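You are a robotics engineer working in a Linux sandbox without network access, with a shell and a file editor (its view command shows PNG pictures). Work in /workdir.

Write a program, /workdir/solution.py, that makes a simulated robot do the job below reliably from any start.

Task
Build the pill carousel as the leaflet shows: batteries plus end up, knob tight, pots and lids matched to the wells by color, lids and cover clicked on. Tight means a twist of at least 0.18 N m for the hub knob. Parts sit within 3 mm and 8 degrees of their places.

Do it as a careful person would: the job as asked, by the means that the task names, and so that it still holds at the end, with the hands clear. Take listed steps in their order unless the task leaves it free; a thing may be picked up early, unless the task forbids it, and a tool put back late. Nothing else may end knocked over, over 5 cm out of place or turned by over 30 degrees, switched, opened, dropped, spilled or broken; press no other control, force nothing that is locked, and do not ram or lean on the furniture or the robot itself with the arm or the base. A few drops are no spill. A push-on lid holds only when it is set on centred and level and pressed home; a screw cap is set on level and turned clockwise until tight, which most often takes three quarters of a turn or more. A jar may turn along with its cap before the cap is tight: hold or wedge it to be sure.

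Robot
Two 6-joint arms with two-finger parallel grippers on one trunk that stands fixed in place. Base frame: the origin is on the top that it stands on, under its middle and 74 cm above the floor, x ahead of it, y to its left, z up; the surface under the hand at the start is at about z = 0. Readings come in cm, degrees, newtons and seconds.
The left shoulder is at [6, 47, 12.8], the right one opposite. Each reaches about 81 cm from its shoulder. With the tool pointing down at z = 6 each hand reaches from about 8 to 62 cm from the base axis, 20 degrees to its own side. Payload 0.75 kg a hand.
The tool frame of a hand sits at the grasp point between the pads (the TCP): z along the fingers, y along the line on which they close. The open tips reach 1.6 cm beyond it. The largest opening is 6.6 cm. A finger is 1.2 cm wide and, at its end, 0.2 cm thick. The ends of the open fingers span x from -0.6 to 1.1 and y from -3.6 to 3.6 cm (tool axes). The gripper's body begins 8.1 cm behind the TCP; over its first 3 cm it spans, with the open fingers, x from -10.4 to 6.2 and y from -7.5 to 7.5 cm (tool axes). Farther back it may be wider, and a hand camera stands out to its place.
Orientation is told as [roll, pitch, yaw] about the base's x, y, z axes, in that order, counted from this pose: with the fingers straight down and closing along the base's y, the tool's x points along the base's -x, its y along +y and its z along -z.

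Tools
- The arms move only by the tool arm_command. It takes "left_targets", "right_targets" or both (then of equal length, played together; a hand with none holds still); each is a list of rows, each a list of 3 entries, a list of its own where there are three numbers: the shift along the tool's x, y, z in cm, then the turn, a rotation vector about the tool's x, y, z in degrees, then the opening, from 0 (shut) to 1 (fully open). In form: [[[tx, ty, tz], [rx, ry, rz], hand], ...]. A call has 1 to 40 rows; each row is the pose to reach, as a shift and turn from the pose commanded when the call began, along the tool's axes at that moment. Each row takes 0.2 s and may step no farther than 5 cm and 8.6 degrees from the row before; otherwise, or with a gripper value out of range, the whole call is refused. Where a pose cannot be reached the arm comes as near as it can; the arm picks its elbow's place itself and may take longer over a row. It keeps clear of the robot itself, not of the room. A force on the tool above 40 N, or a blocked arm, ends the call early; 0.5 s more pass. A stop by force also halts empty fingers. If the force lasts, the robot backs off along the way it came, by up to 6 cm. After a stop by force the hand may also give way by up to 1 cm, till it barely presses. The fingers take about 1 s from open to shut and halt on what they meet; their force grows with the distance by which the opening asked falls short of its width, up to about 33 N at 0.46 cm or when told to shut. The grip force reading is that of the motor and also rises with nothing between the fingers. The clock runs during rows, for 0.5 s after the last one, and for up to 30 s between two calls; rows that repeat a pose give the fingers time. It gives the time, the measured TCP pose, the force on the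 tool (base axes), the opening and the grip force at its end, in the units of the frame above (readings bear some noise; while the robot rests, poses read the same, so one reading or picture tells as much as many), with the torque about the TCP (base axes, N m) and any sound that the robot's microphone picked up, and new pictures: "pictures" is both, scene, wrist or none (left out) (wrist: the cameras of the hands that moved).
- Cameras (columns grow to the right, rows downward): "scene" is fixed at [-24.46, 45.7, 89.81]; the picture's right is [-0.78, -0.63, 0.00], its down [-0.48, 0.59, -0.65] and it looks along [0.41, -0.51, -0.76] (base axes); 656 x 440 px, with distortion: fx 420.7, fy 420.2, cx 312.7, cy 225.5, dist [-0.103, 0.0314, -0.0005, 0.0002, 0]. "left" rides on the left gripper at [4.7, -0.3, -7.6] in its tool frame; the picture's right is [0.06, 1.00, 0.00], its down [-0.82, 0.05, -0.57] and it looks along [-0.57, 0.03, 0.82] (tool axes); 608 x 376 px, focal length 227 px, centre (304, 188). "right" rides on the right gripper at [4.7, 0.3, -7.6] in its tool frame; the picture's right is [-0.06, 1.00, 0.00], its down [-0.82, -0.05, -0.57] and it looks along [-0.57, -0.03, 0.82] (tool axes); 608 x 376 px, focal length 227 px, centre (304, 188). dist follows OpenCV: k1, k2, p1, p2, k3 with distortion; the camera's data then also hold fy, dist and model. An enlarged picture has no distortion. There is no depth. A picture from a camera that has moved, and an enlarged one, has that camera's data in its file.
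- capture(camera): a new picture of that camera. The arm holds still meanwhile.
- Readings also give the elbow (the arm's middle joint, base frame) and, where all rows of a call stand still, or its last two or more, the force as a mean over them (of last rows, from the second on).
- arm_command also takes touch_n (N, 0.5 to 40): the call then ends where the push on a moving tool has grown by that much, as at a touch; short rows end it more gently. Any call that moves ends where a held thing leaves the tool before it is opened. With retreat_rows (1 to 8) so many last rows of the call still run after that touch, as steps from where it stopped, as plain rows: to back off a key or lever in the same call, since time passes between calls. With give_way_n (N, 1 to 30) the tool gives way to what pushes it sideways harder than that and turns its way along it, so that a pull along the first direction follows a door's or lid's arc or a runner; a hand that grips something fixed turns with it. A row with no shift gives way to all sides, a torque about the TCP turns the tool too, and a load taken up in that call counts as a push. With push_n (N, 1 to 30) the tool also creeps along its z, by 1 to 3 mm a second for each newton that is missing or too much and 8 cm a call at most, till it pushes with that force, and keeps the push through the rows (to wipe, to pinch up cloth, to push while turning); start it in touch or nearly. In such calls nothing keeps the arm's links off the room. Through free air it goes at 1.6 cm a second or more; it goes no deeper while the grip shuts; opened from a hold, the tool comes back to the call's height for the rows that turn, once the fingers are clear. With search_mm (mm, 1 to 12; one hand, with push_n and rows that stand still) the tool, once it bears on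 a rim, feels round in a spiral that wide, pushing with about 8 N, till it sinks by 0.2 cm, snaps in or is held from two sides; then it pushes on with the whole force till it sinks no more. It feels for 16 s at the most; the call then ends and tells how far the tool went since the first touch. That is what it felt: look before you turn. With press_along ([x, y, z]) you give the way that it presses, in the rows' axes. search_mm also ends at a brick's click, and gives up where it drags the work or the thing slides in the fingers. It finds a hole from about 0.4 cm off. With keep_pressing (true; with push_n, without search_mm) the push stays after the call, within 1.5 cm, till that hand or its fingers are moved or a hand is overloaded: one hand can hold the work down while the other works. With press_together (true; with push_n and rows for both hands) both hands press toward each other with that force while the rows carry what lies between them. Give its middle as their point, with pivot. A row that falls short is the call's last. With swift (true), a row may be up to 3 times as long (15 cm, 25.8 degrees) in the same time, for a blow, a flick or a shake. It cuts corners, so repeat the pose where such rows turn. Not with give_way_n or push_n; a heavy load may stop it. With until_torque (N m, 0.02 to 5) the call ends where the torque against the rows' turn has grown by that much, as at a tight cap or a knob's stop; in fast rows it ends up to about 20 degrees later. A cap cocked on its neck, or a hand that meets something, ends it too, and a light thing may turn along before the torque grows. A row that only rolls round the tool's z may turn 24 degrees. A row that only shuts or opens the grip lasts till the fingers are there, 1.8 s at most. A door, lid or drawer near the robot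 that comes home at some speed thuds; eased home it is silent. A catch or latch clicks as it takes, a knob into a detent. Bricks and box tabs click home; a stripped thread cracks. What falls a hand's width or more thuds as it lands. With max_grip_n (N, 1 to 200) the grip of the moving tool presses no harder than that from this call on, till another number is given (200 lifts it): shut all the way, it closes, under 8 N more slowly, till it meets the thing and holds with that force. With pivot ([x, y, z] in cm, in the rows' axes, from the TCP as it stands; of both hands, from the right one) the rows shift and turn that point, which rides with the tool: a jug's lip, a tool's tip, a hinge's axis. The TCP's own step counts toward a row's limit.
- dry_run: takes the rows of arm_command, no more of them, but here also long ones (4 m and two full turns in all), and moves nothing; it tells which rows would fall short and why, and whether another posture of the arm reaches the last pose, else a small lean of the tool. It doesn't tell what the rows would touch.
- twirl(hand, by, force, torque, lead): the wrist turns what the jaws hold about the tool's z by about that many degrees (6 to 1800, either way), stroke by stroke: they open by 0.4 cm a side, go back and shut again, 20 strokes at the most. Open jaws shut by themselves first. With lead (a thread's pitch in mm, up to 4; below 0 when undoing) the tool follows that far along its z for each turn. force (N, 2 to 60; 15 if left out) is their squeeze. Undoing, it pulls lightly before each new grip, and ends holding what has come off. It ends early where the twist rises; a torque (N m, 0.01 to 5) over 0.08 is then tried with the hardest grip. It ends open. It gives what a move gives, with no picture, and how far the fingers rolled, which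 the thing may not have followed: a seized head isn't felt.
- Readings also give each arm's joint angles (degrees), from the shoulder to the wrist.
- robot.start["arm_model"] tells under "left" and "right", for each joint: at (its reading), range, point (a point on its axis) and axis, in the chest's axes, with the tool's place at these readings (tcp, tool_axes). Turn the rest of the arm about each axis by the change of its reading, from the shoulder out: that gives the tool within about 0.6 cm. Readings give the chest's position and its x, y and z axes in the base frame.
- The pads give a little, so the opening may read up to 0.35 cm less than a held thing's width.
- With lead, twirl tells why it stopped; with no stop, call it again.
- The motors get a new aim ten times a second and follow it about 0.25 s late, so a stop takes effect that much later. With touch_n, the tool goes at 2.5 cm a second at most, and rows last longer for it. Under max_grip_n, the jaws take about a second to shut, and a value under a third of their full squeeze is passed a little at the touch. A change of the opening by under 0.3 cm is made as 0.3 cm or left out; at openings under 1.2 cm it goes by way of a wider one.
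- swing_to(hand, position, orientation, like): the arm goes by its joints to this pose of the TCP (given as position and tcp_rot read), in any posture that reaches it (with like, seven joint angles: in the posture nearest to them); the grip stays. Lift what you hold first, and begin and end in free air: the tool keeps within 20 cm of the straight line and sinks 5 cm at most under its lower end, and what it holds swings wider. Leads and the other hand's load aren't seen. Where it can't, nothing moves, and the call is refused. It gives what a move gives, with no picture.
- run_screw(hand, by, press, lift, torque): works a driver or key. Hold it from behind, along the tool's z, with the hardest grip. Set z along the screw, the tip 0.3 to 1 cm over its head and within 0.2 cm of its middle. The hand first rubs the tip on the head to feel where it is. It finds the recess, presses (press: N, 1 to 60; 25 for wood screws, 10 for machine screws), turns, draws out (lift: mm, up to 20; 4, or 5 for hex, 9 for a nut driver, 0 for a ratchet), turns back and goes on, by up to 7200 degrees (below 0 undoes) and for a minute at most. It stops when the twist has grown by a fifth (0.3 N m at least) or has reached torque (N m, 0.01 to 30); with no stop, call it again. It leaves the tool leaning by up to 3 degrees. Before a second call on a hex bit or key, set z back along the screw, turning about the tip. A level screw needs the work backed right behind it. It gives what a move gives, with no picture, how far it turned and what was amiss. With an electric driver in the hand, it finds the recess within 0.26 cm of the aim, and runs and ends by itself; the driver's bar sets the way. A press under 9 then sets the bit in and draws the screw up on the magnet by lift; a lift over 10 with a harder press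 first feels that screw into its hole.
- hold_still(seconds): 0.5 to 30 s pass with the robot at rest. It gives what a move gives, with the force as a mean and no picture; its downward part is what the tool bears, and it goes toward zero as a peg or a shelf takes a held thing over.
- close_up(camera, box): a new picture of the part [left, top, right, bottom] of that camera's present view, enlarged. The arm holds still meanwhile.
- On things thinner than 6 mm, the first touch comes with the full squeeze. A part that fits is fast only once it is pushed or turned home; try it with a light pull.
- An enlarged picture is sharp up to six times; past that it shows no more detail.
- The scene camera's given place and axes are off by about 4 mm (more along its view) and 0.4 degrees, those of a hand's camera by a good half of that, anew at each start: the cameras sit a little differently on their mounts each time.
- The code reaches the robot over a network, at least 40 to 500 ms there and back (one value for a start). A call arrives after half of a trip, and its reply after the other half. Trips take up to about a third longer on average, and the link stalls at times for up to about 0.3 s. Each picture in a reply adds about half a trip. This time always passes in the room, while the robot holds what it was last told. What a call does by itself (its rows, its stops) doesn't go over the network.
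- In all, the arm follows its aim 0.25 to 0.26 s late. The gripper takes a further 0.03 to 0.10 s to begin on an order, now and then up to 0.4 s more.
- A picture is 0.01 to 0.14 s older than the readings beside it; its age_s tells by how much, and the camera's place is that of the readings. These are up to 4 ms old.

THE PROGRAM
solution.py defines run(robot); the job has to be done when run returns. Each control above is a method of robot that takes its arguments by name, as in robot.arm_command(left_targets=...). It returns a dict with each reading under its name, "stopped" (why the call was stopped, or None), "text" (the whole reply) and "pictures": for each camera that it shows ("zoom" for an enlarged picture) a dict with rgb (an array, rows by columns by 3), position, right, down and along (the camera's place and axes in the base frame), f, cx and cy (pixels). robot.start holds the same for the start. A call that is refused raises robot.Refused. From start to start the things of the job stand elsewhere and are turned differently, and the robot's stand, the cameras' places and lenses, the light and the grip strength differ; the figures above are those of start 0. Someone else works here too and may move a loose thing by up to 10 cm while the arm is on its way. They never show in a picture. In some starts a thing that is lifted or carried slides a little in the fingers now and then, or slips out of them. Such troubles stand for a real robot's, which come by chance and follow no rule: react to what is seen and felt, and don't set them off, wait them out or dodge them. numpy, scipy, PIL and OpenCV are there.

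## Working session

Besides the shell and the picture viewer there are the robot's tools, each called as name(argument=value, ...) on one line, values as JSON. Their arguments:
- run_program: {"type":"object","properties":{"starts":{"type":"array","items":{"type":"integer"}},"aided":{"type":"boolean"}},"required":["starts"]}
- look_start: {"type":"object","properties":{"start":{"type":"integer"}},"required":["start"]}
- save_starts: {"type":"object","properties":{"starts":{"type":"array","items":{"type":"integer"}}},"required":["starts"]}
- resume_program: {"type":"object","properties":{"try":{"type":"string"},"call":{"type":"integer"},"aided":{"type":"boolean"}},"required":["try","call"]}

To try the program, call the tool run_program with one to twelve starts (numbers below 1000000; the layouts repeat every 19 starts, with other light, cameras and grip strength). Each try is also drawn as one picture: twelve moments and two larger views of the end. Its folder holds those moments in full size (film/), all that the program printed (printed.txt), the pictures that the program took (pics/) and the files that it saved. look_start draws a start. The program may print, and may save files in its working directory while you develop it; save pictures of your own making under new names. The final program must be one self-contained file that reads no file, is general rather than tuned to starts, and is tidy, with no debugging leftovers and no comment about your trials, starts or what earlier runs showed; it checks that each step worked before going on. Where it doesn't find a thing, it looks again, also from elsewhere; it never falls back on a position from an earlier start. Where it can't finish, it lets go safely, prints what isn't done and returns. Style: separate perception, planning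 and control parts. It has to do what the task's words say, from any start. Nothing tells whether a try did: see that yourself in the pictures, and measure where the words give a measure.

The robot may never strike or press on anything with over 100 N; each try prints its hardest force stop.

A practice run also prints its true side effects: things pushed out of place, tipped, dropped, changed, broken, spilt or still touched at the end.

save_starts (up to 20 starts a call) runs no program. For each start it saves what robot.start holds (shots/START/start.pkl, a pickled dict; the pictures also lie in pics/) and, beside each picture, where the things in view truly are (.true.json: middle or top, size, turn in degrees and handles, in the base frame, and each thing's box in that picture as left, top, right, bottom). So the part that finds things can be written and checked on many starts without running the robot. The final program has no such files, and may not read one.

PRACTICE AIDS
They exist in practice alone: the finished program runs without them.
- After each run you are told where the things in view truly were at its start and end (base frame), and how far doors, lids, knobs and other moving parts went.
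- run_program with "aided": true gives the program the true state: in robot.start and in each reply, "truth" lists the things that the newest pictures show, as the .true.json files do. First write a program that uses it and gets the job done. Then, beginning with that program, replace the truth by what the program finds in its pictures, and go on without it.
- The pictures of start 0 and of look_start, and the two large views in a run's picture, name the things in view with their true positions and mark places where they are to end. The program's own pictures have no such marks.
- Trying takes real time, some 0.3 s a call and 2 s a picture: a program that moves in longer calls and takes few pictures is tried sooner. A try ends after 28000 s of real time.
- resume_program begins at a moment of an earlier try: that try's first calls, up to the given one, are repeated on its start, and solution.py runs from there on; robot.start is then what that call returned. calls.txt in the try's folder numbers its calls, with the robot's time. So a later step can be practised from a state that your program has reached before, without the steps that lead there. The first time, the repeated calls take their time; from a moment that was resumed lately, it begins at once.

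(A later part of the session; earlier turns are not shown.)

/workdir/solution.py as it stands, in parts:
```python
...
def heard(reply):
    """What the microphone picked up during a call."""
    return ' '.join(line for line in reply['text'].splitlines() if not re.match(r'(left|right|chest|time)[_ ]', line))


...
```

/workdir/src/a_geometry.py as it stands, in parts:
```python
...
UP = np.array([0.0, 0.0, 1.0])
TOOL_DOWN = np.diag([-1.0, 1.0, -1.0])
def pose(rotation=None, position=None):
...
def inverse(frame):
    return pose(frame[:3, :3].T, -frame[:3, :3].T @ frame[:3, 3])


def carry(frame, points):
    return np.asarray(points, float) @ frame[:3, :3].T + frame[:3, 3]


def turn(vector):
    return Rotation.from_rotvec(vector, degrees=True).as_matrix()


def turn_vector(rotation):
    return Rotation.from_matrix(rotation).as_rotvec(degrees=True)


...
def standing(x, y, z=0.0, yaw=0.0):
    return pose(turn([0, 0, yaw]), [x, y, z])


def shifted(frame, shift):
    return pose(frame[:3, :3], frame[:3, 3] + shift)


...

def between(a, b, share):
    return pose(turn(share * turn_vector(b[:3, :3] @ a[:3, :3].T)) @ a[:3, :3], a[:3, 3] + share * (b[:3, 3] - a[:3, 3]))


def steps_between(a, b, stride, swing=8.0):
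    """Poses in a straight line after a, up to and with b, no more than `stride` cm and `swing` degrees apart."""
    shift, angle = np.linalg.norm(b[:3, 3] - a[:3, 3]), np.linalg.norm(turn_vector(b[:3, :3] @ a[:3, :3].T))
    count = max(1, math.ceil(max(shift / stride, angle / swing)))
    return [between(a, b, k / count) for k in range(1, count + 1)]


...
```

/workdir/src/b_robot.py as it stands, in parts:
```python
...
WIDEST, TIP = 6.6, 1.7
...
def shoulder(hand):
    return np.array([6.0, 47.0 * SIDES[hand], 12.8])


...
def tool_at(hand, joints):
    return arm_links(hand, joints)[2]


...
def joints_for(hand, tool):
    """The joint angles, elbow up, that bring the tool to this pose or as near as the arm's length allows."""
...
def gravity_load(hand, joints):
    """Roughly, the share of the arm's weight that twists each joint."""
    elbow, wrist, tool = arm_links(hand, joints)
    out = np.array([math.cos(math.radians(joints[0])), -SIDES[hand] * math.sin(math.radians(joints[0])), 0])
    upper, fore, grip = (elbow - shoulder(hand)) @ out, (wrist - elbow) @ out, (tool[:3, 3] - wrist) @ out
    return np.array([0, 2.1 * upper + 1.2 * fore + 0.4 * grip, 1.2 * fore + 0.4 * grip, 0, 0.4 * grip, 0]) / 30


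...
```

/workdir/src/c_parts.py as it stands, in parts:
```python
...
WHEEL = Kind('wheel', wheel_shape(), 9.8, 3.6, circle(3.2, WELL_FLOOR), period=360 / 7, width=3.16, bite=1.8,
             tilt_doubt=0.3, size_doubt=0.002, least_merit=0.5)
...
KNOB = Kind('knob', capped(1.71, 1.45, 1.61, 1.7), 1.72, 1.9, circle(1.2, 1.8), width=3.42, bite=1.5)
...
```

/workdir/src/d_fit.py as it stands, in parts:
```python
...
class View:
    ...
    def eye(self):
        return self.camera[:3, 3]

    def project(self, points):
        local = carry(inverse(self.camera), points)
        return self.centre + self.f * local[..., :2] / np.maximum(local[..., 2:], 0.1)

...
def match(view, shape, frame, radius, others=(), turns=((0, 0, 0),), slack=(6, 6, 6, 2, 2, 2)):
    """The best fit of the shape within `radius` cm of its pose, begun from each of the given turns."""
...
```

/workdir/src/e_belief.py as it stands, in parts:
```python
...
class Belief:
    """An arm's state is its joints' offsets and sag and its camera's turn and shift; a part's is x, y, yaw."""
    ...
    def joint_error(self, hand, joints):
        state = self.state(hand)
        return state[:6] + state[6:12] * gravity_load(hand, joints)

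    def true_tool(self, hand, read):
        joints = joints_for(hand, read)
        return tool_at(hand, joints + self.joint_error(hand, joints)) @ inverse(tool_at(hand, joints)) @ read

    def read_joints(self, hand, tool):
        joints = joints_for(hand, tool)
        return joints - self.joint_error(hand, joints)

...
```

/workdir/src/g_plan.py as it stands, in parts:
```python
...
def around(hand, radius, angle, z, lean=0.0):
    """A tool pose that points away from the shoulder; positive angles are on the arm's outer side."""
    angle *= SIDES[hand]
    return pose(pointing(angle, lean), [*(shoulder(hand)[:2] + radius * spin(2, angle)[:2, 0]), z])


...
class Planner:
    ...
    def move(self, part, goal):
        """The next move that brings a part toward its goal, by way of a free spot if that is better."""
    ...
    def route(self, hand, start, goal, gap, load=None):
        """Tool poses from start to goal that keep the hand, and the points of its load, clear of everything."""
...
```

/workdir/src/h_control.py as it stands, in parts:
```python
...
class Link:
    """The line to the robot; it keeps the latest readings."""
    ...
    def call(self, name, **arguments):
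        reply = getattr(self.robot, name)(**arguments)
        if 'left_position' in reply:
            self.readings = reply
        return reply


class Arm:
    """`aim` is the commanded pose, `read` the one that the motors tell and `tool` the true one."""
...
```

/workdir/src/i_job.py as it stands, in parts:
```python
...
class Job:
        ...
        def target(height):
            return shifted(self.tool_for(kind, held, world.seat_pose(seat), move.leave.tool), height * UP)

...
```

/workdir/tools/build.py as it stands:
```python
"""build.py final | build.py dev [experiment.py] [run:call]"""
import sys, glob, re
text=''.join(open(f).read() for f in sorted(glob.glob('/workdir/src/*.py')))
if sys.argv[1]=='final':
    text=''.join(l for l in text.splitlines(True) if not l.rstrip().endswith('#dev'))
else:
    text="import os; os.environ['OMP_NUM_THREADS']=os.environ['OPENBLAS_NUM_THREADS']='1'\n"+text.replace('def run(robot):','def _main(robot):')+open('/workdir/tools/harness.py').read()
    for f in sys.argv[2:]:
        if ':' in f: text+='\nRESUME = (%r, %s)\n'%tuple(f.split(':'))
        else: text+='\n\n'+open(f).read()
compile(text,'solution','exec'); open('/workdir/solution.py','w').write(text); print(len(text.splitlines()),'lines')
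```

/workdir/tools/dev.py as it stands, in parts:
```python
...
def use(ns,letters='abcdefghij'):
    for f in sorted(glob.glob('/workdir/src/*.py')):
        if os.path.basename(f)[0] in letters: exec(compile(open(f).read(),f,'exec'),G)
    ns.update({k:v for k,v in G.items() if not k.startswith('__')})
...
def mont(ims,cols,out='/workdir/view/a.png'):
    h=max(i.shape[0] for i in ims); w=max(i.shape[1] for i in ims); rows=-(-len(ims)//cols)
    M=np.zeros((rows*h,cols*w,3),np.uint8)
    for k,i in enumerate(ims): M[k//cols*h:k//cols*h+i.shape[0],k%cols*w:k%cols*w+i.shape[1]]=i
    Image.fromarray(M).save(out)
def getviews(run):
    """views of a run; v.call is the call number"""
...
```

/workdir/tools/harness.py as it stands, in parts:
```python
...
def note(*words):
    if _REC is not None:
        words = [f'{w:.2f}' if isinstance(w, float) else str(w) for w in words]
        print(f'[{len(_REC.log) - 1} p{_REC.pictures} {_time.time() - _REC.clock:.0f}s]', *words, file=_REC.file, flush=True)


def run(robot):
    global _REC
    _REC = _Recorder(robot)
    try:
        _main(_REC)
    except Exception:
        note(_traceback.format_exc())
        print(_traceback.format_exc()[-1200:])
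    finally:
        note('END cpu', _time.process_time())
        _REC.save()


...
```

```bash
cd /workdir/tools && cat > k1.py <<'E'
from dev import *
use(globals(),'abcdef')
ims=[]
for run in sys.argv[1:]:
  for v in getviews('/workdir/runs/'+run)[-3:]:
    w=match(v,WHEEL.shape,standing(31.3,8.8,2.4,-90),3,turns=[(0,0,a) for a in(-6,-3,0,3,6)])
    k=match(v,KNOB.shape,w.pose@standing(0,0,4.0),0.6,slack=(1,1,1,1,1,1))
    print(run,v.name,w.support,k.support,(inverse(w.pose)@k.pose)[:3,3])
    c=v.project(k.pose[:3,3]).astype(int); im=cv2.convertScaleAbs(v.rgb[max(c[1]-110,0):c[1]+120,max(c[0]-110,0):c[0]+110],alpha=1.6); ims.append(cv2.resize(im,None,fx=1.4,fy=1.4,interpolation=cv2.INTER_CUBIC))
mont(ims,5)
E
python k1.py 010_start14 011_start14; cat ../runs/011_start14/printed.txt
```

```text
010_start14 297_zoom 0.5847199376641203 0.7384209407916964 [-0.12  0.04  4.42]
010_start14 325_zoom 0.5769721805141474 0.7131379883621134 [-0.12  0.03  4.32]
010_start14 354_zoom 0.5783468046251893 0.7368244127022914 [-0.11  0.05  4.23]
011_start14 395_zoom 0.5780853953632908 0.6841895096324602 [-0.11  0.04  4.13]
011_start14 448_zoom 0.583165411074586 0.7297651136690275 [-0.11  0.04  4.02]
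```

View /workdir/view/a.png

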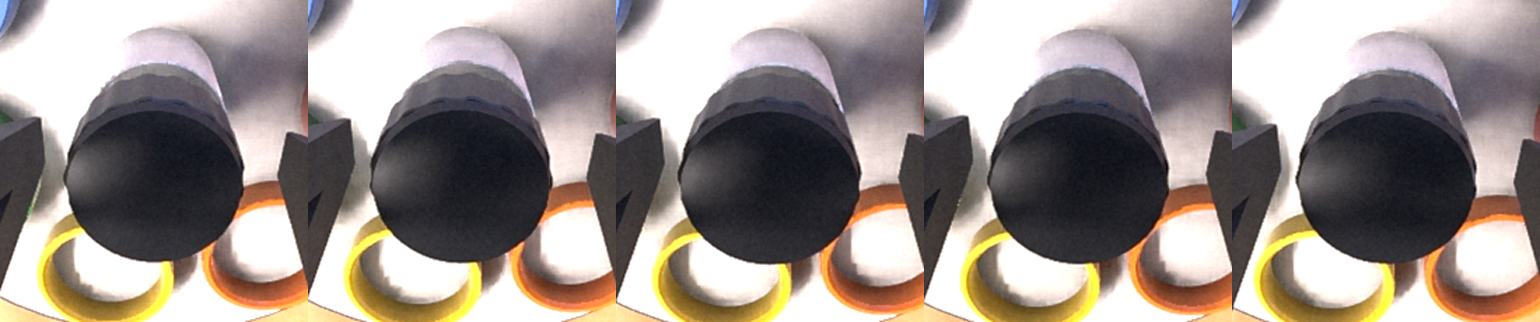

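```bash
cd /workdir && tail -1 runs/011_start14/calls.txt; cat > exp/e3.py <<'E'
def _main(robot):
    link = Link(robot); arm = Arm(link, Belief(), 'left')
    def cmd(rows, **k):
        return link.call('arm_command', left_targets=rows, **k)
    cmd([[[0, 0, -0.5], [0, 0, 0], 0]])
    for stroke in range(6):
        for part in range(2):
            r = cmd([[[0, 0, 0], [0, 0, a], 0] for a in range(10, 151, 10)], until_torque=0.12)
            if r['stopped']:
                for k in range(12):
                    cmd([[[0, 0, 0], [0, 0, 2], 0]])
                cmd([[[0, 0, 0], [0, 0, 0], 0.8]])
                cmd([[[0, 0, -z], [0, 0, 0], 0.8] for z in (1, 2, 3, 4, 6)])
                link.call('close_up', camera='left', box=[104, 0, 504, 247])
                return
        cmd([[[0, 0, 0], [0, 0, 0], 0.75]])
        cmd([[[0, 0, 0], [0, 0, -a], 0.75] for a in range(20, 301, 20)])
        link.call('close_up', camera='left', box=[104, 0, 504, 247])
        cmd([[[0, 0, 0.08], [0, 0, 0], 0]])
E
python tools/build.py dev exp/e3.py; cat > tools/knoblog.py <<'E'
import pickle,sys
L=pickle.load(open(f'/workdir/runs/{sys.argv[1]}/log.pkl','rb'))
for i,(n,k,r) in enumerate(L):
    if 'refused' in r: print(r)
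    elif 'left_targets' in k: print(i,k['left_targets'][-1][1][2],r['time_s'],r['left_position'],r['left_contact_force'][2],r['left_ft_torque'][2],r['left_joint angles'][-1],r['left_finger_gap'],r.get('heard',''),r['stopped'] or '')
E
```

```text
403 741.0 s arm_command
1586 lines
```

resume_program(try="011_start14", call=403)

```text
start 14: the program ran to its end; ended at 805 s after 30 calls; force stops 0; side effects: none; picture: runs/012_start14/film.png
truly, at the start (base frame, cm): carousel base middle [29.9, 5.8, 3.5], turned -90.0 degrees; battery middle [22.2, 50.5, 2.5], turned -150.0 degrees; battery middle [45.0, 58.6, 2.5], turned -163.0 degrees; pill pot middle [10.2, -4.4, 1.7], turned 109.0 degrees; pill pot middle [23.6, -38.1, 1.7], turned 170.0 degrees; pill pot middle [26.2, -31.2, 1.7], turned -91.0 degrees; pill pot middle [6.7, -18.6, 1.7], turned -30.0 degrees; pill pot middle [28.3, -20.4, 1.7], turned -65.0 degrees; pill pot middle [15.1, -20.4, 1.7], turned -161.0 degrees; pill pot middle [21.3, -12.6, 1.7], turned 166.0 degrees; brass bushing middle [17.1, 26.7, 1.9], turned -146.0 degrees; day wheel middle [40.8, 33.4, 1.8], turned -78.0 degrees; pill pot lid middle [42.1, -37.2, 0.6], turned 169.0 degrees; pill pot lid middle [54.6, -21.4, 0.6], turned -94.0 degrees; pill pot lid middle [37.3, -13.7, 0.6], turned -115.0 degrees; pill pot lid middle [33.4, -31.9, 0.6], turned -85.0 degrees
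truly, at the end (base frame, cm): carousel base middle [29.8, 6.0, 3.5], turned -89.0 degrees; pill pot middle [10.2, -4.4, 1.7], turned 109.0 degrees; pill pot middle [23.6, -38.1, 1.7], turned 170.0 degrees; pill pot middle [26.2, -31.2, 1.7], turned -91.0 degrees; pill pot middle [6.7, -18.6, 1.7], turned -30.0 degrees; pill pot middle [28.3, -20.4, 1.7], turned -65.0 degrees; pill pot middle [15.1, -20.4, 1.7], turned -161.0 degrees; pill pot middle [21.3, -12.6, 1.7], turned 166.0 degrees; day wheel middle [31.2, 9.0, 4.2], turned -89.0 degrees; pill pot lid middle [42.1, -37.2, 0.6], turned 169.0 degrees; pill pot lid middle [54.6, -21.4, 0.6], turned -94.0 degrees; pill pot lid middle [33.4, -31.9, 0.6], turned -85.0 degrees; pill pot lid middle [46.5, -18.9, 0.6], turned -100.0 degrees; pill pot lid middle [50.7, -29.9, 0.6], turned -22.0 degrees; pill pot lid middle [42.2, -26.2, 0.6], turned -24.0 degrees; battery cover middle [31.5, -4.5, 5.7], turned -89.0 degrees
```

```bash
cd /workdir/tools && python knoblog.py 012_start14; python k1.py 012_start14
```

```text
1 0 742.1 [31.26, 8.98, 8.3] 0.0 0.02 147.4 3.14  
2 150 748.7 [31.24, 8.77, 8.25] 0.3 0.14 -2.0 3.14  
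3 150 752.6 [30.94, 9.04, 8.18] 4.0 0.15 -151.6 3.14  
4 0 754.1 [30.91, 8.89, 8.22] -0.5 0.07 -152.1 4.93  
5 -300 758.1 [31.01, 8.78, 8.24] -0.1 -0.11 146.9 4.93  
7 0 760.2 [31.13, 8.83, 8.24] 0.4 -0.15 147.5 3.22  
8 150 767.0 [31.07, 9.06, 8.2] 2.8 0.11 -2.0 3.22  
9 150 770.9 [31.26, 8.91, 8.16] -0.3 0.09 -152.0 3.19  
10 0 772.3 [31.17, 8.85, 8.16] -0.4 0.12 -152.4 4.9  
11 -300 776.3 [31.11, 8.92, 8.16] 0.3 -0.12 147.1 4.9  
13 0 778.5 [31.12, 8.92, 8.17] 0.1 -0.03 147.5 3.28  
14 150 784.4 [31.09, 9.03, 8.16] 1.9 0.08 -1.9 3.28  
15 150 787.4 [31.16, 9.0, 8.13] 1.9 -0.45 -83.2 3.28  stopped in row 9 (left hand): the torque grew by the amount asked; the commanded pose is now the measured one
16 2 788.5 [31.16, 9.0, 8.13] -1.6 0.4 -83.0 3.28  
17 2 789.6 [31.16, 9.0, 8.13] 2.6 0.5 -85.1 3.28  
18 2 790.7 [31.16, 9.0, 8.13] 0.5 0.54 -86.9 3.28  
19 2 791.9 [31.16, 9.0, 8.13] 0.7 0.51 -88.9 3.28  
20 2 793.0 [31.18, 9.01, 8.13] 0.4 0.48 -91.5 3.28  
21 2 794.1 [31.19, 9.01, 8.13] -0.4 0.43 -93.3 3.28  
22 2 795.3 [31.25, 9.05, 8.11] -0.5 0.25 -95.5 3.22  
23 2 796.4 [31.3, 9.07, 8.1] 0.3 0.25 -97.4 3.22  
24 2 797.5 [31.33, 9.07, 8.11] -0.6 0.26 -99.3 3.19  
25 2 798.7 [31.36, 9.08, 8.11] -0.2 0.38 -101.0 3.16  
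26 2 799.8 [31.32, 9.06, 8.11] 0.3 0.41 -103.2 3.14  
27 2 800.9 [31.29, 9.04, 8.11] 3.5 0.47 -105.1 3.14  
28 0 802.5 [31.22, 9.13, 8.1] -1.3 0.12 -105.9 5.24  
29 0 804.4 [31.12, 9.28, 13.11] -5.5 0.07 -105.9 5.24  
012_start14 458_zoom 0.5752873928058095 0.691328511550471 [-0.1   0.03  3.94]
012_start14 464_zoom 0.5841226726701851 0.7643208796422488 [-0.09  0.02  3.84]
012_start14 483_zoom 0.6520713616862468 0.7177955183886761 [-0.1  -0.02  3.69]
```

```bash
cd /workdir && cp -r src bak/src_02
cat > src/h_control.py <<'E'


# ======================================================================================
# Control: moving an arm with soft, sticky joints to where it is truly wanted.
# ======================================================================================

STIFFNESS = np.radians([43, 265, 227, 10, 37, 10])
SHOULDER_JOINT, WRIST_JOINTS = 1, [3, 4]


class Interrupted(Exception):
    """The robot ended a move early."""


class Link:
    """The line to the robot; it keeps the latest readings and the sounds heard."""

    def __init__(self, robot):
        self.robot, self.readings, self.sounds = robot, robot.start, ''

    def call(self, name, **arguments):
        reply = getattr(self.robot, name)(**arguments)
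        if 'left_position' in reply:
            self.readings = reply
        self.sounds += ''.join(re.findall(r'heard:.*', reply['text']))
        return reply


class Arm:
    """`aim` is the commanded pose, `read` the one that the motors tell and `tool` the true one.

    A joint rests anywhere in a band about its aim plus its sag. To turn it, the aim leads by the band's half
    width; to keep it still, the aim goes to the band's middle.
    """

    def __init__(self, link, belief, hand):
        self.link, self.belief, self.hand = link, belief, hand
        self.aim, self.aim_known, self.opening, self.bias = self.read, False, WIDEST, np.zeros(6)

    def reading(self, name):
        return self.link.readings[f'{self.hand}_{name}']

    @property
    def read(self):
        return pose(Rotation.from_euler('xyz', self.reading('tcp_rot'), degrees=True).as_matrix() @ TOOL_DOWN,
                    self.reading('position'))

    @property
    def joints(self):
        return joints_for(self.hand, self.read)

    @property
    def tool(self):
        return self.belief.true_tool(self.hand, self.read)

    @property
    def gap(self):
        return self.reading('finger_gap')

    def still(self, joints):
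        """The aim at which the joints rest at these angles."""
        return joints - 0.46 * gravity_load(self.hand, joints) - self.bias

    def band(self, joints):
        return 0.22 + 0.245 * np.abs(gravity_load(self.hand, joints))

    def take_charge(self):
        """In free air, tell the arm outright to be where it is, so that its aim is known."""
        aim = tool_at(self.hand, self.still(self.joints))
        self.link.call('swing_to', hand=self.hand, position=aim[:3, 3].tolist(), like=self.reading('joint angles'),
                       orientation=Rotation.from_matrix(aim[:3, :3] @ TOOL_DOWN).as_euler('xyz', degrees=True).tolist())
        self.aim, self.aim_known = aim, True

    def send(self, moves, **options):
        """One call with rows that lead from the aim by these moves in the tool's axes."""
        rows = [[move[:3, 3].tolist(), list(vector), min(self.opening / WIDEST, 1.0)] for move, vector in moves]
        reply = self.link.call('arm_command', **{f'{self.hand}_targets': rows}, **options)
        if reply['stopped']:
            self.aim, self.aim_known = self.read, False
            raise Interrupted(reply['stopped'])
        self.aim = self.aim @ moves[-1][0]

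    def play(self, aims, **options):
        """Send aims that are given as joint angles."""
        poses = []
        for joints in aims:
            poses += steps_between(poses[-1] if poses else self.aim, tool_at(self.hand, joints), 4.8, 8.4)
        while poses:
            moves = [(move, turn_vector(move[:3, :3])) for move in inverse(self.aim) @ np.array(poses[:40])]
            moves = list(itertools.takewhile(lambda row: np.linalg.norm(row[1]) < 165, moves))
            self.send(moves, **options)
            poses = poses[len(moves):]

    def lead(self, path, **options):
        """Bring the joints through these angles and keep them at the last ones."""
        path = np.array([self.joints, *path])
        ahead, behind = (np.clip(np.arange(1, len(path)) + k, 0, len(path) - 1) for k in (1, -3))
        ways = np.clip((path[ahead] - path[behind]) / 0.15, -1, 1)
        aims = [self.still(joints) + way * self.band(joints) for joints, way in zip(path[1:], ways)]
        self.play([*aims, aims[-1], aims[-1], self.still(path[-1])], **options)
        return self.joints - path[-1]

    def follow(self, tools, **options):
        return self.lead([self.belief.read_joints(self.hand, tool) for tool in tools], **options)

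    def slide(self, *goals, pace=0.6):
        """Go straight from pose to pose."""
        self.follow([tool for a, b in zip([self.tool, *goals], goals) for tool in steps_between(a, b, pace)])
        note('   slide off', self.tool[:3, 3] - goals[-1][:3, 3], 'F', self.reading('contact_force'))  #dev

    def travel(self, path, pace):
        """Follow a path through free air at up to `pace` cm a row, starting and ending gently."""
        lengths = [max(np.linalg.norm(b[:3, 3] - a[:3, 3]), pace * angle_apart(a, b) / 7.5, 1e-6) for a, b in zip(path, path[1:])]
        marks, tools, gone = np.r_[0, np.cumsum(lengths)], [], 0.0
        while gone < marks[-1]:
            gone = min(marks[-1], gone + min(pace, 0.8 + 0.5 * gone, 0.5 + 0.35 * (marks[-1] - gone)))
            k = min(np.searchsorted(marks, gone, side='right'), len(path) - 1)
            tools.append(between(path[k - 1], path[k], (gone - marks[k - 1]) / lengths[k - 1]))
        miss = self.follow(tools)
        note('   travel', self.hand, 'miss', miss, 'bias', self.bias)  #dev
        if self.aim_known:
            self.bias += 0.2 * np.clip(miss, -0.5, 0.5) * [0, 1, 1, 0, 1, 0]
        else:
            self.take_charge()

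    def point_at(self, joints, point):
        """Where a point of the tool truly is when the motors tell these angles."""
        return carry(tool_at(self.hand, joints + self.belief.joint_error(self.hand, joints)), point)

    def dipped(self, joints, point, z):
        """The angles after the shoulder alone has brought a point of the tool to this height."""
        joints = joints.copy()
        for _ in range(2):
            now = self.point_at(joints, point)
            joints[SHOULDER_JOINT] += math.degrees((now[2] - z) / np.linalg.norm((now - shoulder(self.hand))[:2]))
        return joints

    def dip(self, point, z):
        """Raise or lower a point of the tool by the shoulder alone, which hardly lets it stray sideways."""
        start, goal = self.joints, self.dipped(self.joints, point, z)
        self.lead([start + share * (goal - start) for share in (0.1, 0.4, 0.7, 1.0)])

    def line_up(self, point, target, tolerance, tries=6):
        """Turn the wrist until a dip would bring a point of the tool to the target; tells how far off it stays."""
        for attempt in range(tries + 1):
            joints = self.joints
            there = self.dipped(joints, point, target[2])
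            miss = (self.point_at(there, point) - target)[:2]
            note('   line up', attempt, miss)  #dev
            if np.linalg.norm(miss) < tolerance * (1 + 0.12 * attempt) or attempt == tries:
                return float(np.linalg.norm(miss))
            reach = np.array([self.point_at(self.dipped(there + step, point, target[2]), point) - self.point_at(there, point)
                              for step in np.eye(6)[WRIST_JOINTS]])[:, :2].T
            change = np.zeros(6)
            change[WRIST_JOINTS] = -np.linalg.solve(reach, miss)
            change[WRIST_JOINTS] *= np.abs(change[WRIST_JOINTS]) * np.linalg.norm(reach, axis=0) > 0.5 * tolerance
            self.shake(joints + change, np.sign(change))

    def shake(self, joints, ways):
        """Rock the chosen joints about these angles, ever less, so that they stick in the band's middle."""
        swings = [(-1) ** k * ways * (self.band(joints) + extra) for k, extra in enumerate((0.3, 0.25, 0.12, 0.05))]
        self.play([self.still(joints) + swing for swing in swings for _ in range(2)] + [self.still(joints)])

    def press(self, point, force):
        """Bear straight down on what a point of the tool rests on."""
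        joints = self.joints
        sink = np.array([self.point_at(joints - step / 2, point)[2] - self.point_at(joints + step / 2, point)[2] for step in np.eye(6)])
        bend = force * np.degrees(sink) / 100 / STIFFNESS
        start, goal = joints_for(self.hand, self.aim), self.still(joints) + bend + np.clip(bend / 0.3, -1, 1) * self.band(joints)
        self.play([start + share * (goal - start) for share in (0.35, 0.7, 1, 1)])
        note('   press', force, 'z', self.point_at(self.joints, point), 'F', self.reading('contact_force'), self.link.sounds)  #dev

    def relax(self):
        self.play([self.still(self.joints)] * 2)

    def set_fingers(self, opening, **options):
        self.opening = opening
        self.send([(np.eye(4), np.zeros(3))], **options)

    def roll(self, angle, pace, **options):
        """Turn the hand about its own axis, clockwise as seen from behind it."""
        vectors = np.outer(np.linspace(0, angle, math.ceil(abs(angle) / pace) + 1)[1:], UP)
        self.send([(pose(turn(vector)), vector) for vector in vectors], **options)
E
python - <<'E'
import re
p='/workdir/src/a_geometry.py'; s=open(p).read()
s=s.replace('''def between(a, b, share):''','''def angle_apart(a, b):
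    return float(np.linalg.norm(turn_vector(b[:3, :3] @ a[:3, :3].T)))


def between(a, b, share):''')
s=s.replace('''    shift, angle = np.linalg.norm(b[:3, 3] - a[:3, 3]), np.linalg.norm(turn_vector(b[:3, :3] @ a[:3, :3].T))
    count = max(1, math.ceil(max(shift / stride, angle / swing)))''','''    count = max(1, math.ceil(max(np.linalg.norm(b[:3, 3] - a[:3, 3]) / stride, angle_apart(a, b) / swing)))''')
open(p,'w').write(s)
E
cat > exp/e4.py <<'E'
def _main(robot):
    job = Job(robot); rng = np.random.default_rng(int(robot.start['time_s']) + 1); out = []
    arm = job.arms['left']; arm.take_charge()
    point = np.array([0, 0, 4.0])
    def shake_b(joints, ways):
        b = arm.band(joints); s = arm.still(joints)
        arm.play([s - ways * (b + 0.6)] * 2 + [s + ways * b] * 3 + [s])
    def shake_c(joints, ways):
        b = arm.band(joints); s = arm.still(joints)
        arm.play([s + (-1) ** k * ways * a for k, a in enumerate((0.9, 0.9, 0.8, 0.7, 0.6, 0.5, 0.4, 0.3))] + [s])
    def shake_d(joints, ways):
        b = arm.band(joints); s = arm.still(joints)
        arm.play([s + ways * b] * 3 + [s])
    for radius in (30, 45, 52, 56.5, 45, 56.5):
        T = around('left', radius, -10, 17)
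        arm.travel(job.planner.route('left', arm.tool, T, 6.6), 4.2)
        arm.slide(shifted(T, -3 * UP))
        out.append(('slide', radius, arm.tool[:3, 3] - T[:3, 3] + 3 * UP))
        for k in range(12):
            name, f = [('a', arm.shake), ('b', shake_b), ('c', shake_c), ('d', shake_d)][k % 4]
            change = np.zeros(6); change[3:5] = rng.uniform(0.1, 0.4, 2) * rng.choice([-1, 1], 2)
            goal = arm.joints + change
            f(goal, np.sign(change)); out.append((name, radius, arm.joints - goal, np.sign(change)))
        for dz in (-0.9, 0.9, -0.9):
            z = arm.point_at(arm.joints, point)[2] + dz; want = arm.point_at(arm.dipped(arm.joints, point, z), point)
            arm.dip(point, z); out.append(('dip', radius, arm.point_at(arm.joints, point) - want))
        T = arm.tool; arm.slide(shifted(T, -2 * UP), pace=0.4); out.append(('down', radius, arm.tool[:3, 3] - T[:3, 3] + 2 * UP))
        T = arm.tool; arm.slide(shifted(T, 2 * UP), pace=0.6); out.append(('up', radius, arm.tool[:3, 3] - T[:3, 3] - 2 * UP))
    _pickle.dump(out, open('out.pkl', 'wb'))
E
python tools/build.py dev exp/e4.py
```

```text
1667 lines
```

run_program(starts=[1,22,43])

```text
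start 1: the program ran to its end; ended at 77 s after 36 calls; force stops 0; side effects: none; picture: runs/013_start1/film.png
truly, at the start (base frame, cm): carousel base middle [36.0, 10.3, 3.5], turned 3.0 degrees; battery middle [27.6, 29.9, 2.5], turned -125.0 degrees; battery middle [8.6, 14.0, 2.5], turned -106.0 degrees; pill pot middle [25.9, -8.3, 1.7], turned -116.0 degrees; pill pot middle [33.8, -49.1, 1.7], turned -66.0 degrees; pill pot middle [25.7, -33.3, 1.7], turned -75.0 degrees; pill pot middle [6.8, -22.0, 1.7], turned -132.0 degrees; pill pot middle [33.1, -21.7, 1.7], turned -82.0 degrees; pill pot middle [23.1, -20.0, 1.7], turned -118.0 degrees; pill pot middle [30.7, -15.7, 1.7], turned -80.0 degrees; brass bushing middle [17.1, 39.6, 1.9], turned -168.0 degrees; day wheel middle [41.3, 37.0, 1.8], turned -180.0 degrees; pill pot lid middle [32.4, -36.8, 0.6], turned -170.0 degrees; pill pot lid middle [57.8, -19.8, 0.6], turned -114.0 degrees; pill pot lid middle [39.7, -10.0, 0.6], turned -126.0 degrees; pill pot lid middle [41.3, -38.0, 0.6], turned -72.0 degrees
truly, at the end (base frame, cm): carousel base middle [36.0, 10.3, 3.5], turned 3.0 degrees; battery middle [27.6, 29.9, 2.5], turned -125.0 degrees; battery middle [8.6, 14.0, 2.5], turned -106.0 degrees; pill pot middle [25.9, -8.3, 1.7], turned -116.0 degrees; pill pot middle [33.8, -49.1, 1.7], turned -66.0 degrees; pill pot middle [25.7, -33.3, 1.7], turned -75.0 degrees; pill pot middle [6.8, -22.0, 1.7], turned -132.0 degrees; pill pot middle [33.1, -21.7, 1.7], turned -82.0 degrees; pill pot middle [23.1, -20.0, 1.7], turned -118.0 degrees; pill pot middle [30.7, -15.7, 1.7], turned -80.0 degrees; day wheel middle [41.3, 37.0, 1.8], turned -180.0 degrees;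 pill pot lid middle [32.4, -36.8, 0.6], turned -170.0 degrees; pill pot lid middle [57.8, -19.8, 0.6], turned -114.0 degrees; pill pot lid middle [39.7, -10.0, 0.6], turned -126.0 degrees; pill pot lid middle [41.3, -38.0, 0.6], turned -72.0 degrees; pill pot lid middle [47.1, -18.1, 0.6], turned -72.0 degrees
line 1664, in _main
    arm.dip(point, z); out.append(('dip', radius, arm.point_at(arm.joints, point) - want))
    ~~~~~~~^^^^^^^^^^
  File "solution.py", line 1283, in dip
    self.lead([start + share * (goal - start) for share in (0.1, 0.4, 0.7, 1.0)])
    ~~~~~~~~~^^^^^^^^^^^^^^^^^^^^^^^^^^^^^^^^^^^^^^^^^^^^^^^^^^^^^^^^^^^^^^^^^^^^
  File "solution.py", line 1242, in lead
    self.play([*aims, aims[-1], aims[-1], self.still(path[-1])], **options)
    ~~~~~~~~~^^^^^^^^^^^^^^^^^^^^^^^^^^^^^^^^^^^^^^^^^^^^^^^^^^^^^^^^^^^^^^
  File "solution.py", line 1233, in play
    self.send(moves, **options)
    ~~~~~~~~~^^^^^^^^^^^^^^^^^^
  File "solution.py", line 1219, in send
    reply = self.link.call('arm_command', **{f'{self.hand}_targets': rows}, **options)
  File "solution.py", line 1164, in call
    reply = getattr(self.robot, name)(**arguments)
  File "solution.py", line 1574, in call
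    reply = getattr(self._robot, name)(**arguments)
           ~~~~~~~~~~~~^^
Refused: row 1 steps farther than a row can; nothing moved

start 22: the program ran to its end; ended at 77 s after 37 calls; force stops 0; side effects: none; picture: runs/013_start22/film.png
truly, at the start (base frame, cm): carousel base middle [35.6, 5.4, 3.5], turned -91.0 degrees; battery middle [19.2, 13.0, 2.5], turned 78.0 degrees; battery middle [21.8, 22.9, 2.5], turned -3.0 degrees; pill pot middle [10.3, -2.4, 1.7], turned -177.0 degrees; pill pot middle [28.9, -42.4, 1.7], turned 83.0 degrees; pill pot middle [23.6, -24.1, 1.7], turned -61.0 degrees; pill pot middle [30.3, -21.7, 1.7], turned -63.0 degrees; pill pot middle [21.5, -12.7, 1.7], turned -45.0 degrees; pill pot middle [28.6, -14.2, 1.7], turned 52.0 degrees; brass bushing middle [44.0, 50.3, 1.9], turned 170.0 degrees; day wheel middle [41.0, 33.5, 1.8], turned -65.0 degrees; pill pot lid middle [44.6, -43.2, 0.6], turned 154.0 degrees; pill pot lid middle [51.4, -23.5, 0.6], turned 93.0 degrees; pill pot lid middle [36.6, -13.1, 0.6], turned -110.0 degrees; pill pot lid middle [35.6, -31.0, 0.6], turned -61.0 degrees; pill pot lid middle [44.9, -13.3, 0.6], turned 57.0 degrees
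truly, at the end (base frame, cm): carousel base middle [35.6, 5.4, 3.5], turned -91.0 degrees; battery middle [19.2, 13.0, 2.5], turned 78.0 degrees; battery middle [21.8, 22.9, 2.5], turned -3.0 degrees; pill pot middle [10.3, -2.4, 1.7], turned -177.0 degrees; pill pot middle [28.9, -42.4, 1.7], turned 83.0 degrees; pill pot middle [23.6, -24.1, 1.7], turned -61.0 degrees; pill pot middle [30.3, -21.7, 1.7], turned -63.0 degrees; pill pot middle [21.5, -12.7, 1.7], turned -45.0 degrees; pill pot middle [28.6, -14.2, 1.7], turned 52.0 degrees; brass bushing middle [44.0, 50.3, 1.9], turned 170.0 degrees; day wheel middle [41.0, 33.5, 1.8], turned -65.0 degrees; pill pot lid middle [44.6, -43.2, 0.6], turned 154.0 degrees; pill pot lid middle [51.4, -23.5, 0.6], turned 93.0 degrees; pill pot lid middle [36.6, -13.1, 0.6], turned -110.0 degrees; pill pot lid middle [35.6, -31.0, 0.6], turned -61.0 degrees; pill pot lid middle [44.9, -13.3, 0.6], turned 57.0 degrees
still(path[-1])], **options)
    ~~~~~~~~~^^^^^^^^^^^^^^^^^^^^^^^^^^^^^^^^^^^^^^^^^^^^^^^^^^^^^^^^^^^^^^
  File "solution.py", line 1229, in play
    poses += steps_between(poses[-1] if poses else self.aim, tool_at(self.hand, joints), 4.8, 8.4)
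             ~~~~~~~~~~~~~^^^^^^^^^^^^^^^^^^^^^^^^^^^^^^^^^^^^^^^^^^^^^^^^^^^^^^^^^^^^^^^^^^^^^^^^
  File "solution.py", line 102, in steps_between
    count = max(1, math.ceil(max(np.linalg.norm(b[:3, 3] - a[:3, 3]) / stride, angle_apart(a, b) / swing)))
                                                                               ~~~~~~~~~~~^^^^^^
  File "solution.py", line 93, in angle_apart
    return float(np.linalg.norm(turn_vector(b[:3, :3] @ a[:3, :3].T)))
                                ~~~~~~~~~~~^^^^^^^^^^^^^^^^^^^^^^^^^
  File "solution.py", line 43, in turn_vector
    return Rotation.from_matrix(rotation).as_rotvec(degrees=True)
           ~~~~~~~~~~~~~~~~~~~~^^^^^^^^^^
  File "scipy/spatial/transform/_rotation.pyx", line 1143, in scipy.spatial.transform._rotation.Rotation.from_matrix
ValueError: Non-positive determinant (left-handed or null coordinate frame) in rotation matrix 0: [[ 0. -0. -0.]
 [-0.  0.  0.]
 [-0.  0.  0.]].

start 43: the program ran to its end; ended at 88 s after 37 calls; force stops 0; side effects: none; picture: runs/013_start43/film.png
truly, at the start (base frame, cm): carousel base middle [37.6, -5.8, 3.5], turned 87.0 degrees; battery middle [24.1, 43.3, 2.5], turned 3.0 degrees; battery middle [17.9, 35.4, 2.5], turned -162.0 degrees; pill pot middle [25.1, -26.7, 1.7], turned 163.0 degrees; pill pot middle [28.0, -47.8, 1.7], turned -58.0 degrees; pill pot middle [31.6, -39.6, 1.7], turned -86.0 degrees; pill pot middle [22.8, -38.4, 1.7], turned 3.0 degrees; pill pot middle [31.1, -32.0, 1.7], turned -83.0 degrees; pill pot middle [6.0, -18.7, 1.7], turned -108.0 degrees; pill pot middle [31.0, -26.0, 1.7], turned -90.0 degrees; brass bushing middle [21.1, -16.7, 1.9], turned 76.0 degrees; day wheel middle [39.1, 25.6, 1.8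], turned -61.0 degrees; pill pot lid middle [36.9, -50.4, 0.6], turned 46.0 degrees; pill pot lid middle [53.5, -31.3, 0.6], turned -113.0 degrees; pill pot lid middle [36.8, -23.7, 0.6], turned 91.0 degrees; pill pot lid middle [38.0, -41.9, 0.6], turned -92.0 degrees
truly, at the end (base frame, cm): carousel base middle [37.6, -5.8, 3.5], turned 87.0 degrees; battery middle [24.1, 43.3, 2.5], turned 3.0 degrees; battery middle [17.9, 35.4, 2.5], turned -162.0 degrees; pill pot middle [25.1, -26.7, 1.7], turned 163.0 degrees; pill pot middle [28.0, -47.8, 1.7], turned -58.0 degrees; pill pot middle [31.6, -39.6, 1.7], turned -86.0 degrees; pill pot middle [22.8, -38.4, 1.7], turned 3.0 degrees; pill pot middle [31.1, -32.0, 1.7], turned -83.0 degrees; pill pot middle [6.0, -18.7, 1.7], turned -108.0 degrees; pill pot middle [31.0, -26.0, 1.7], turned -90.0 degrees; brass bushing middle [21.1, -16.7, 1.9], turned 76.0 degrees; day wheel middle [39.1, 25.6, 1.8], turned -61.0 degrees; pill pot lid middle [36.9, -50.4, 0.6], turned 46.0 degrees; pill pot lid middle [53.5, -31.3, 0.6], turned -113.0 degrees; pill pot lid middle [36.8, -23.7, 0.6], turned 91.0 degrees; pill pot lid middle [38.0, -41.9, 0.6], turned -92.0 degrees
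in zip([self.tool, *goals], goals) for tool in steps_between(a, b, pace)])
    ~~~~~~~~~~~^^^^^^^^^^^^^^^^^^^^^^^^^^^^^^^^^^^^^^^^^^^^^^^^^^^^^^^^^^^^^^^^^^^^^^^^^^^^^^^^^^^^^^^^^^
  File "solution.py", line 1246, in follow
    return self.lead([self.belief.read_joints(self.hand, tool) for tool in tools], **options)
           ~~~~~~~~~^^^^^^^^^^^^^^^^^^^^^^^^^^^^^^^^^^^^^^^^^^^^^^^^^^^^^^^^^^^^^^^^^^^^^^^^^
  File "solution.py", line 1242, in lead
    self.play([*aims, aims[-1], aims[-1], self.still(path[-1])], **options)
    ~~~~~~~~~^^^^^^^^^^^^^^^^^^^^^^^^^^^^^^^^^^^^^^^^^^^^^^^^^^^^^^^^^^^^^^
  File "solution.py", line 1231, in play
    moves = [(move, turn_vector(move[:3, :3])) for move in inverse(self.aim) @ np.array(poses[:40])]
                    ~~~~~~~~~~~^^^^^^^^^^^^^^
  File "solution.py", line 43, in turn_vector
    return Rotation.from_matrix(rotation).as_rotvec(degrees=True)
           ~~~~~~~~~~~~~~~~~~~~^^^^^^^^^^
  File "scipy/spatial/transform/_rotation.pyx", line 1143, in scipy.spatial.transform._rotation.Rotation.from_matrix
ValueError: Non-positive determinant (left-handed or null coordinate frame) in rotation matrix 0: [[0. 0. 0.]
 [0. 0. 0.]
 [0. 0. 0.]].
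```

```bash
cd /workdir && python - <<'E'
import pickle,glob,numpy as np
np.set_printoptions(precision=2,suppress=True,linewidth=170)
O=sum((pickle.load(open(f,'rb')) for f in sorted(glob.glob('runs/013_*/out.pkl'))),[])
for n in 'abcd':
    e=np.array([o[2] for o in O if o[0]==n]); s=np.array([o[3] for o in O if o[0]==n]); print(n,'std',e.std(0),'mean',e.mean(0),'along',(e*s).mean(0)[3:5])
for n in ('slide','dip','down','up'):
    for r in (30,45,52,56.5):
        e=np.array([o[2] for o in O if o[0]==n and o[1]==r]); print(n,r,'mean',e.mean(0),'std',e.std(0),'max',np.abs(e).max(0))
E
grep -h travel runs/013_*/notes.txt
```

```text
[2 p0 4s]    travel left miss [ 0.33  0.19 -0.22 -0.1   0.12  0.26] bias [0. 0. 0. 0. 0. 0.]
[21 p0 30s]    travel left miss [ 0.01  0.49 -0.37  0.    0.18  0.01] bias [ 0.    0.04 -0.04  0.    0.02  0.  ]
[2 p0 4s]    travel left miss [-0.12  0.13 -0.21 -0.    0.08 -0.22] bias [0. 0. 0. 0. 0. 0.]
[21 p0 28s]    travel left miss [ 0.09  0.1  -0.04  0.    0.14  0.09] bias [ 0.    0.03 -0.04  0.    0.02  0.  ]
[2 p0 3s]    travel left miss [0.13 0.04 0.26 0.1  0.01 0.01] bias [0. 0. 0. 0. 0. 0.]
[21 p0 27s]    travel left miss [ 0.17  0.19 -0.13 -0.1   0.24  0.18] bias [0.   0.01 0.05 0.   0.   0.  ]
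numpy/_core/_methods.py:222: RuntimeWarning: Degrees of freedom <= 0 for slice
  ret = _var(a, axis=axis, dtype=dtype, out=out, ddof=ddof,
numpy/_core/_methods.py:180: RuntimeWarning: invalid value encountered in divide
  arrmean = um.true_divide(arrmean, div, out=arrmean,
numpy/_core/_methods.py:214: RuntimeWarning: invalid value encountered in scalar divide
  ret = ret.dtype.type(ret / rcount)
<stdin>:5: RuntimeWarning: Mean of empty slice.
numpy/_core/_methods.py:144: RuntimeWarning: invalid value encountered in scalar divide
  ret = ret.dtype.type(ret / rcount)
Traceback (most recent call last):
  File "<stdin>", line 5, in <module>
IndexError: invalid index to scalar variable.
```

```bash
cd /workdir && python - <<'E'
p='/workdir/src/h_control.py'; s=open(p).read()
s=s.replace('''    def send(self, moves, **options):
        """One call with rows that lead from the aim by these moves in the tool's axes."""
        rows = [[move[:3, 3].tolist(), list(vector), min(self.opening / WIDEST, 1.0)] for move, vector in moves]
''','''    def send(self, rows, end, **options):
        """One call with these shifts and turns, which leave the aim at the pose `end`."""
        rows = [[shift.tolist(), vector.tolist(), min(self.opening / WIDEST, 1.0)] for shift, vector in rows]
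''').replace("self.aim = self.aim @ moves[-1][0]","self.aim = end")
s=s.replace('''            moves = [(move, turn_vector(move[:3, :3])) for move in inverse(self.aim) @ np.array(poses[:40])]
            moves = list(itertools.takewhile(lambda row: np.linalg.norm(row[1]) < 165, moves))
            self.send(moves, **options)
            poses = poses[len(moves):]''','''            rows = [(move[:3, 3], turn_vector(move[:3, :3])) for move in inverse(self.aim) @ np.array(poses[:40])]
            rows = list(itertools.takewhile(lambda row: np.linalg.norm(row[1]) < 165, rows))
            self.send(rows, poses[len(rows) - 1], **options)
            poses = poses[len(rows):]''')
s=s.replace("self.send([(np.eye(4), np.zeros(3))], **options)","self.send([np.zeros((2, 3))], self.aim, **options)")
s=s.replace("self.send([(pose(turn(vector)), vector) for vector in vectors], **options)","self.send([(np.zeros(3), vector) for vector in vectors], self.aim @ pose(turn(vectors[-1])), **options)")
open(p,'w').write(s)
p='/workdir/tools/harness.py'; s=open(p).read()
s=s.replace("print(_traceback.format_exc()[-1200:])","print('CRASH', _traceback.format_exc()[-150:])")
open(p,'w').write(s)
E
python tools/build.py dev exp/e4.py
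```

```text
1667 lines
```

run_program(starts=[1,22])

```text
start 1: the program ran to its end; ended at 252 s after 115 calls; force stops 0; side effects: none; picture: runs/014_start1/film.png
truly, at the start (base frame, cm): carousel base middle [36.0, 10.3, 3.5], turned 3.0 degrees; battery middle [27.6, 29.9, 2.5], turned -125.0 degrees; battery middle [8.6, 14.0, 2.5], turned -106.0 degrees; pill pot middle [25.9, -8.3, 1.7], turned -116.0 degrees; pill pot middle [33.8, -49.1, 1.7], turned -66.0 degrees; pill pot middle [25.7, -33.3, 1.7], turned -75.0 degrees; pill pot middle [6.8, -22.0, 1.7], turned -132.0 degrees; pill pot middle [33.1, -21.7, 1.7], turned -82.0 degrees; pill pot middle [23.1, -20.0, 1.7], turned -118.0 degrees; pill pot middle [30.7, -15.7, 1.7], turned -80.0 degrees; brass bushing middle [17.1, 39.6, 1.9], turned -168.0 degrees; day wheel middle [41.3, 37.0, 1.8], turned -180.0 degrees; pill pot lid middle [32.4, -36.8, 0.6], turned -170.0 degrees; pill pot lid middle [57.8, -19.8, 0.6], turned -114.0 degrees; pill pot lid middle [39.7, -10.0, 0.6], turned -126.0 degrees; pill pot lid middle [41.3, -38.0, 0.6], turned -72.0 degrees
truly, at the end (base frame, cm): carousel base middle [36.0, 10.3, 3.5], turned 3.0 degrees; battery middle [27.6, 29.9, 2.5], turned -125.0 degrees; battery middle [8.6, 14.0, 2.5], turned -106.0 degrees; pill pot middle [25.9, -8.3, 1.7], turned -116.0 degrees; pill pot middle [33.8, -49.1, 1.7], turned -66.0 degrees; pill pot middle [25.7, -33.3, 1.7], turned -75.0 degrees; pill pot middle [6.8, -22.0, 1.7], turned -132.0 degrees; pill pot middle [33.1, -21.7, 1.7], turned -82.0 degrees; pill pot middle [23.1, -20.0, 1.7], turned -118.0 degrees; pill pot middle [30.7, -15.7, 1.7], turned -80.0 degrees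; day wheel middle [41.3, 37.0, 1.8], turned -180.0 degrees; pill pot lid middle [32.4, -36.8, 0.6], turned -170.0 degrees; pill pot lid middle [57.8, -19.8, 0.6], turned -114.0 degrees; pill pot lid middle [39.7, -10.0, 0.6], turned -126.0 degrees; pill pot lid middle [41.3, -38.0, 0.6], turned -72.0 degrees; pill pot lid middle [47.1, -18.1, 0.6], turned -72.0 degrees

start 22: the program ran to its end; ended at 239 s after 115 calls; force stops 0; side effects: none; picture: runs/014_start22/film.png
truly, at the start (base frame, cm): carousel base middle [35.6, 5.4, 3.5], turned -91.0 degrees; battery middle [19.2, 13.0, 2.5], turned 78.0 degrees; battery middle [21.8, 22.9, 2.5], turned -3.0 degrees; pill pot middle [10.3, -2.4, 1.7], turned -177.0 degrees; pill pot middle [28.9, -42.4, 1.7], turned 83.0 degrees; pill pot middle [23.6, -24.1, 1.7], turned -61.0 degrees; pill pot middle [30.3, -21.7, 1.7], turned -63.0 degrees; pill pot middle [21.5, -12.7, 1.7], turned -45.0 degrees; pill pot middle [28.6, -14.2, 1.7], turned 52.0 degrees; brass bushing middle [44.0, 50.3, 1.9], turned 170.0 degrees; day wheel middle [41.0, 33.5, 1.8], turned -65.0 degrees; pill pot lid middle [44.6, -43.2, 0.6], turned 154.0 degrees; pill pot lid middle [51.4, -23.5, 0.6], turned 93.0 degrees; pill pot lid middle [36.6, -13.1, 0.6], turned -110.0 degrees; pill pot lid middle [35.6, -31.0, 0.6], turned -61.0 degrees; pill pot lid middle [44.9, -13.3, 0.6], turned 57.0 degrees
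truly, at the end (base frame, cm): carousel base middle [35.6, 5.4, 3.5], turned -91.0 degrees; battery middle [19.2, 13.0, 2.5], turned 78.0 degrees; battery middle [21.8, 22.9, 2.5], turned -3.0 degrees; pill pot middle [10.3, -2.4, 1.7], turned -177.0 degrees; pill pot middle [28.9, -42.4, 1.7], turned 83.0 degrees; pill pot middle [23.6, -24.1, 1.7], turned -61.0 degrees; pill pot middle [30.3, -21.7, 1.7], turned -63.0 degrees; pill pot middle [21.5, -12.7, 1.7], turned -45.0 degrees; pill pot middle [28.6, -14.2, 1.7], turned 52.0 degrees; brass bushing middle [44.0, 50.3, 1.9], turned 170.0 degrees; day wheel middle [41.0, 33.5, 1.8], turned -65.0 degrees; pill pot lid middle [44.6, -43.2, 0.6], turned 154.0 degrees; pill pot lid middle [51.4, -23.5, 0.6], turned 93.0 degrees; pill pot lid middle [36.6, -13.1, 0.6], turned -110.0 degrees; pill pot lid middle [35.6, -31.0, 0.6], turned -61.0 degrees; pill pot lid middle [44.9, -13.3, 0.6], turned 57.0 degrees
```

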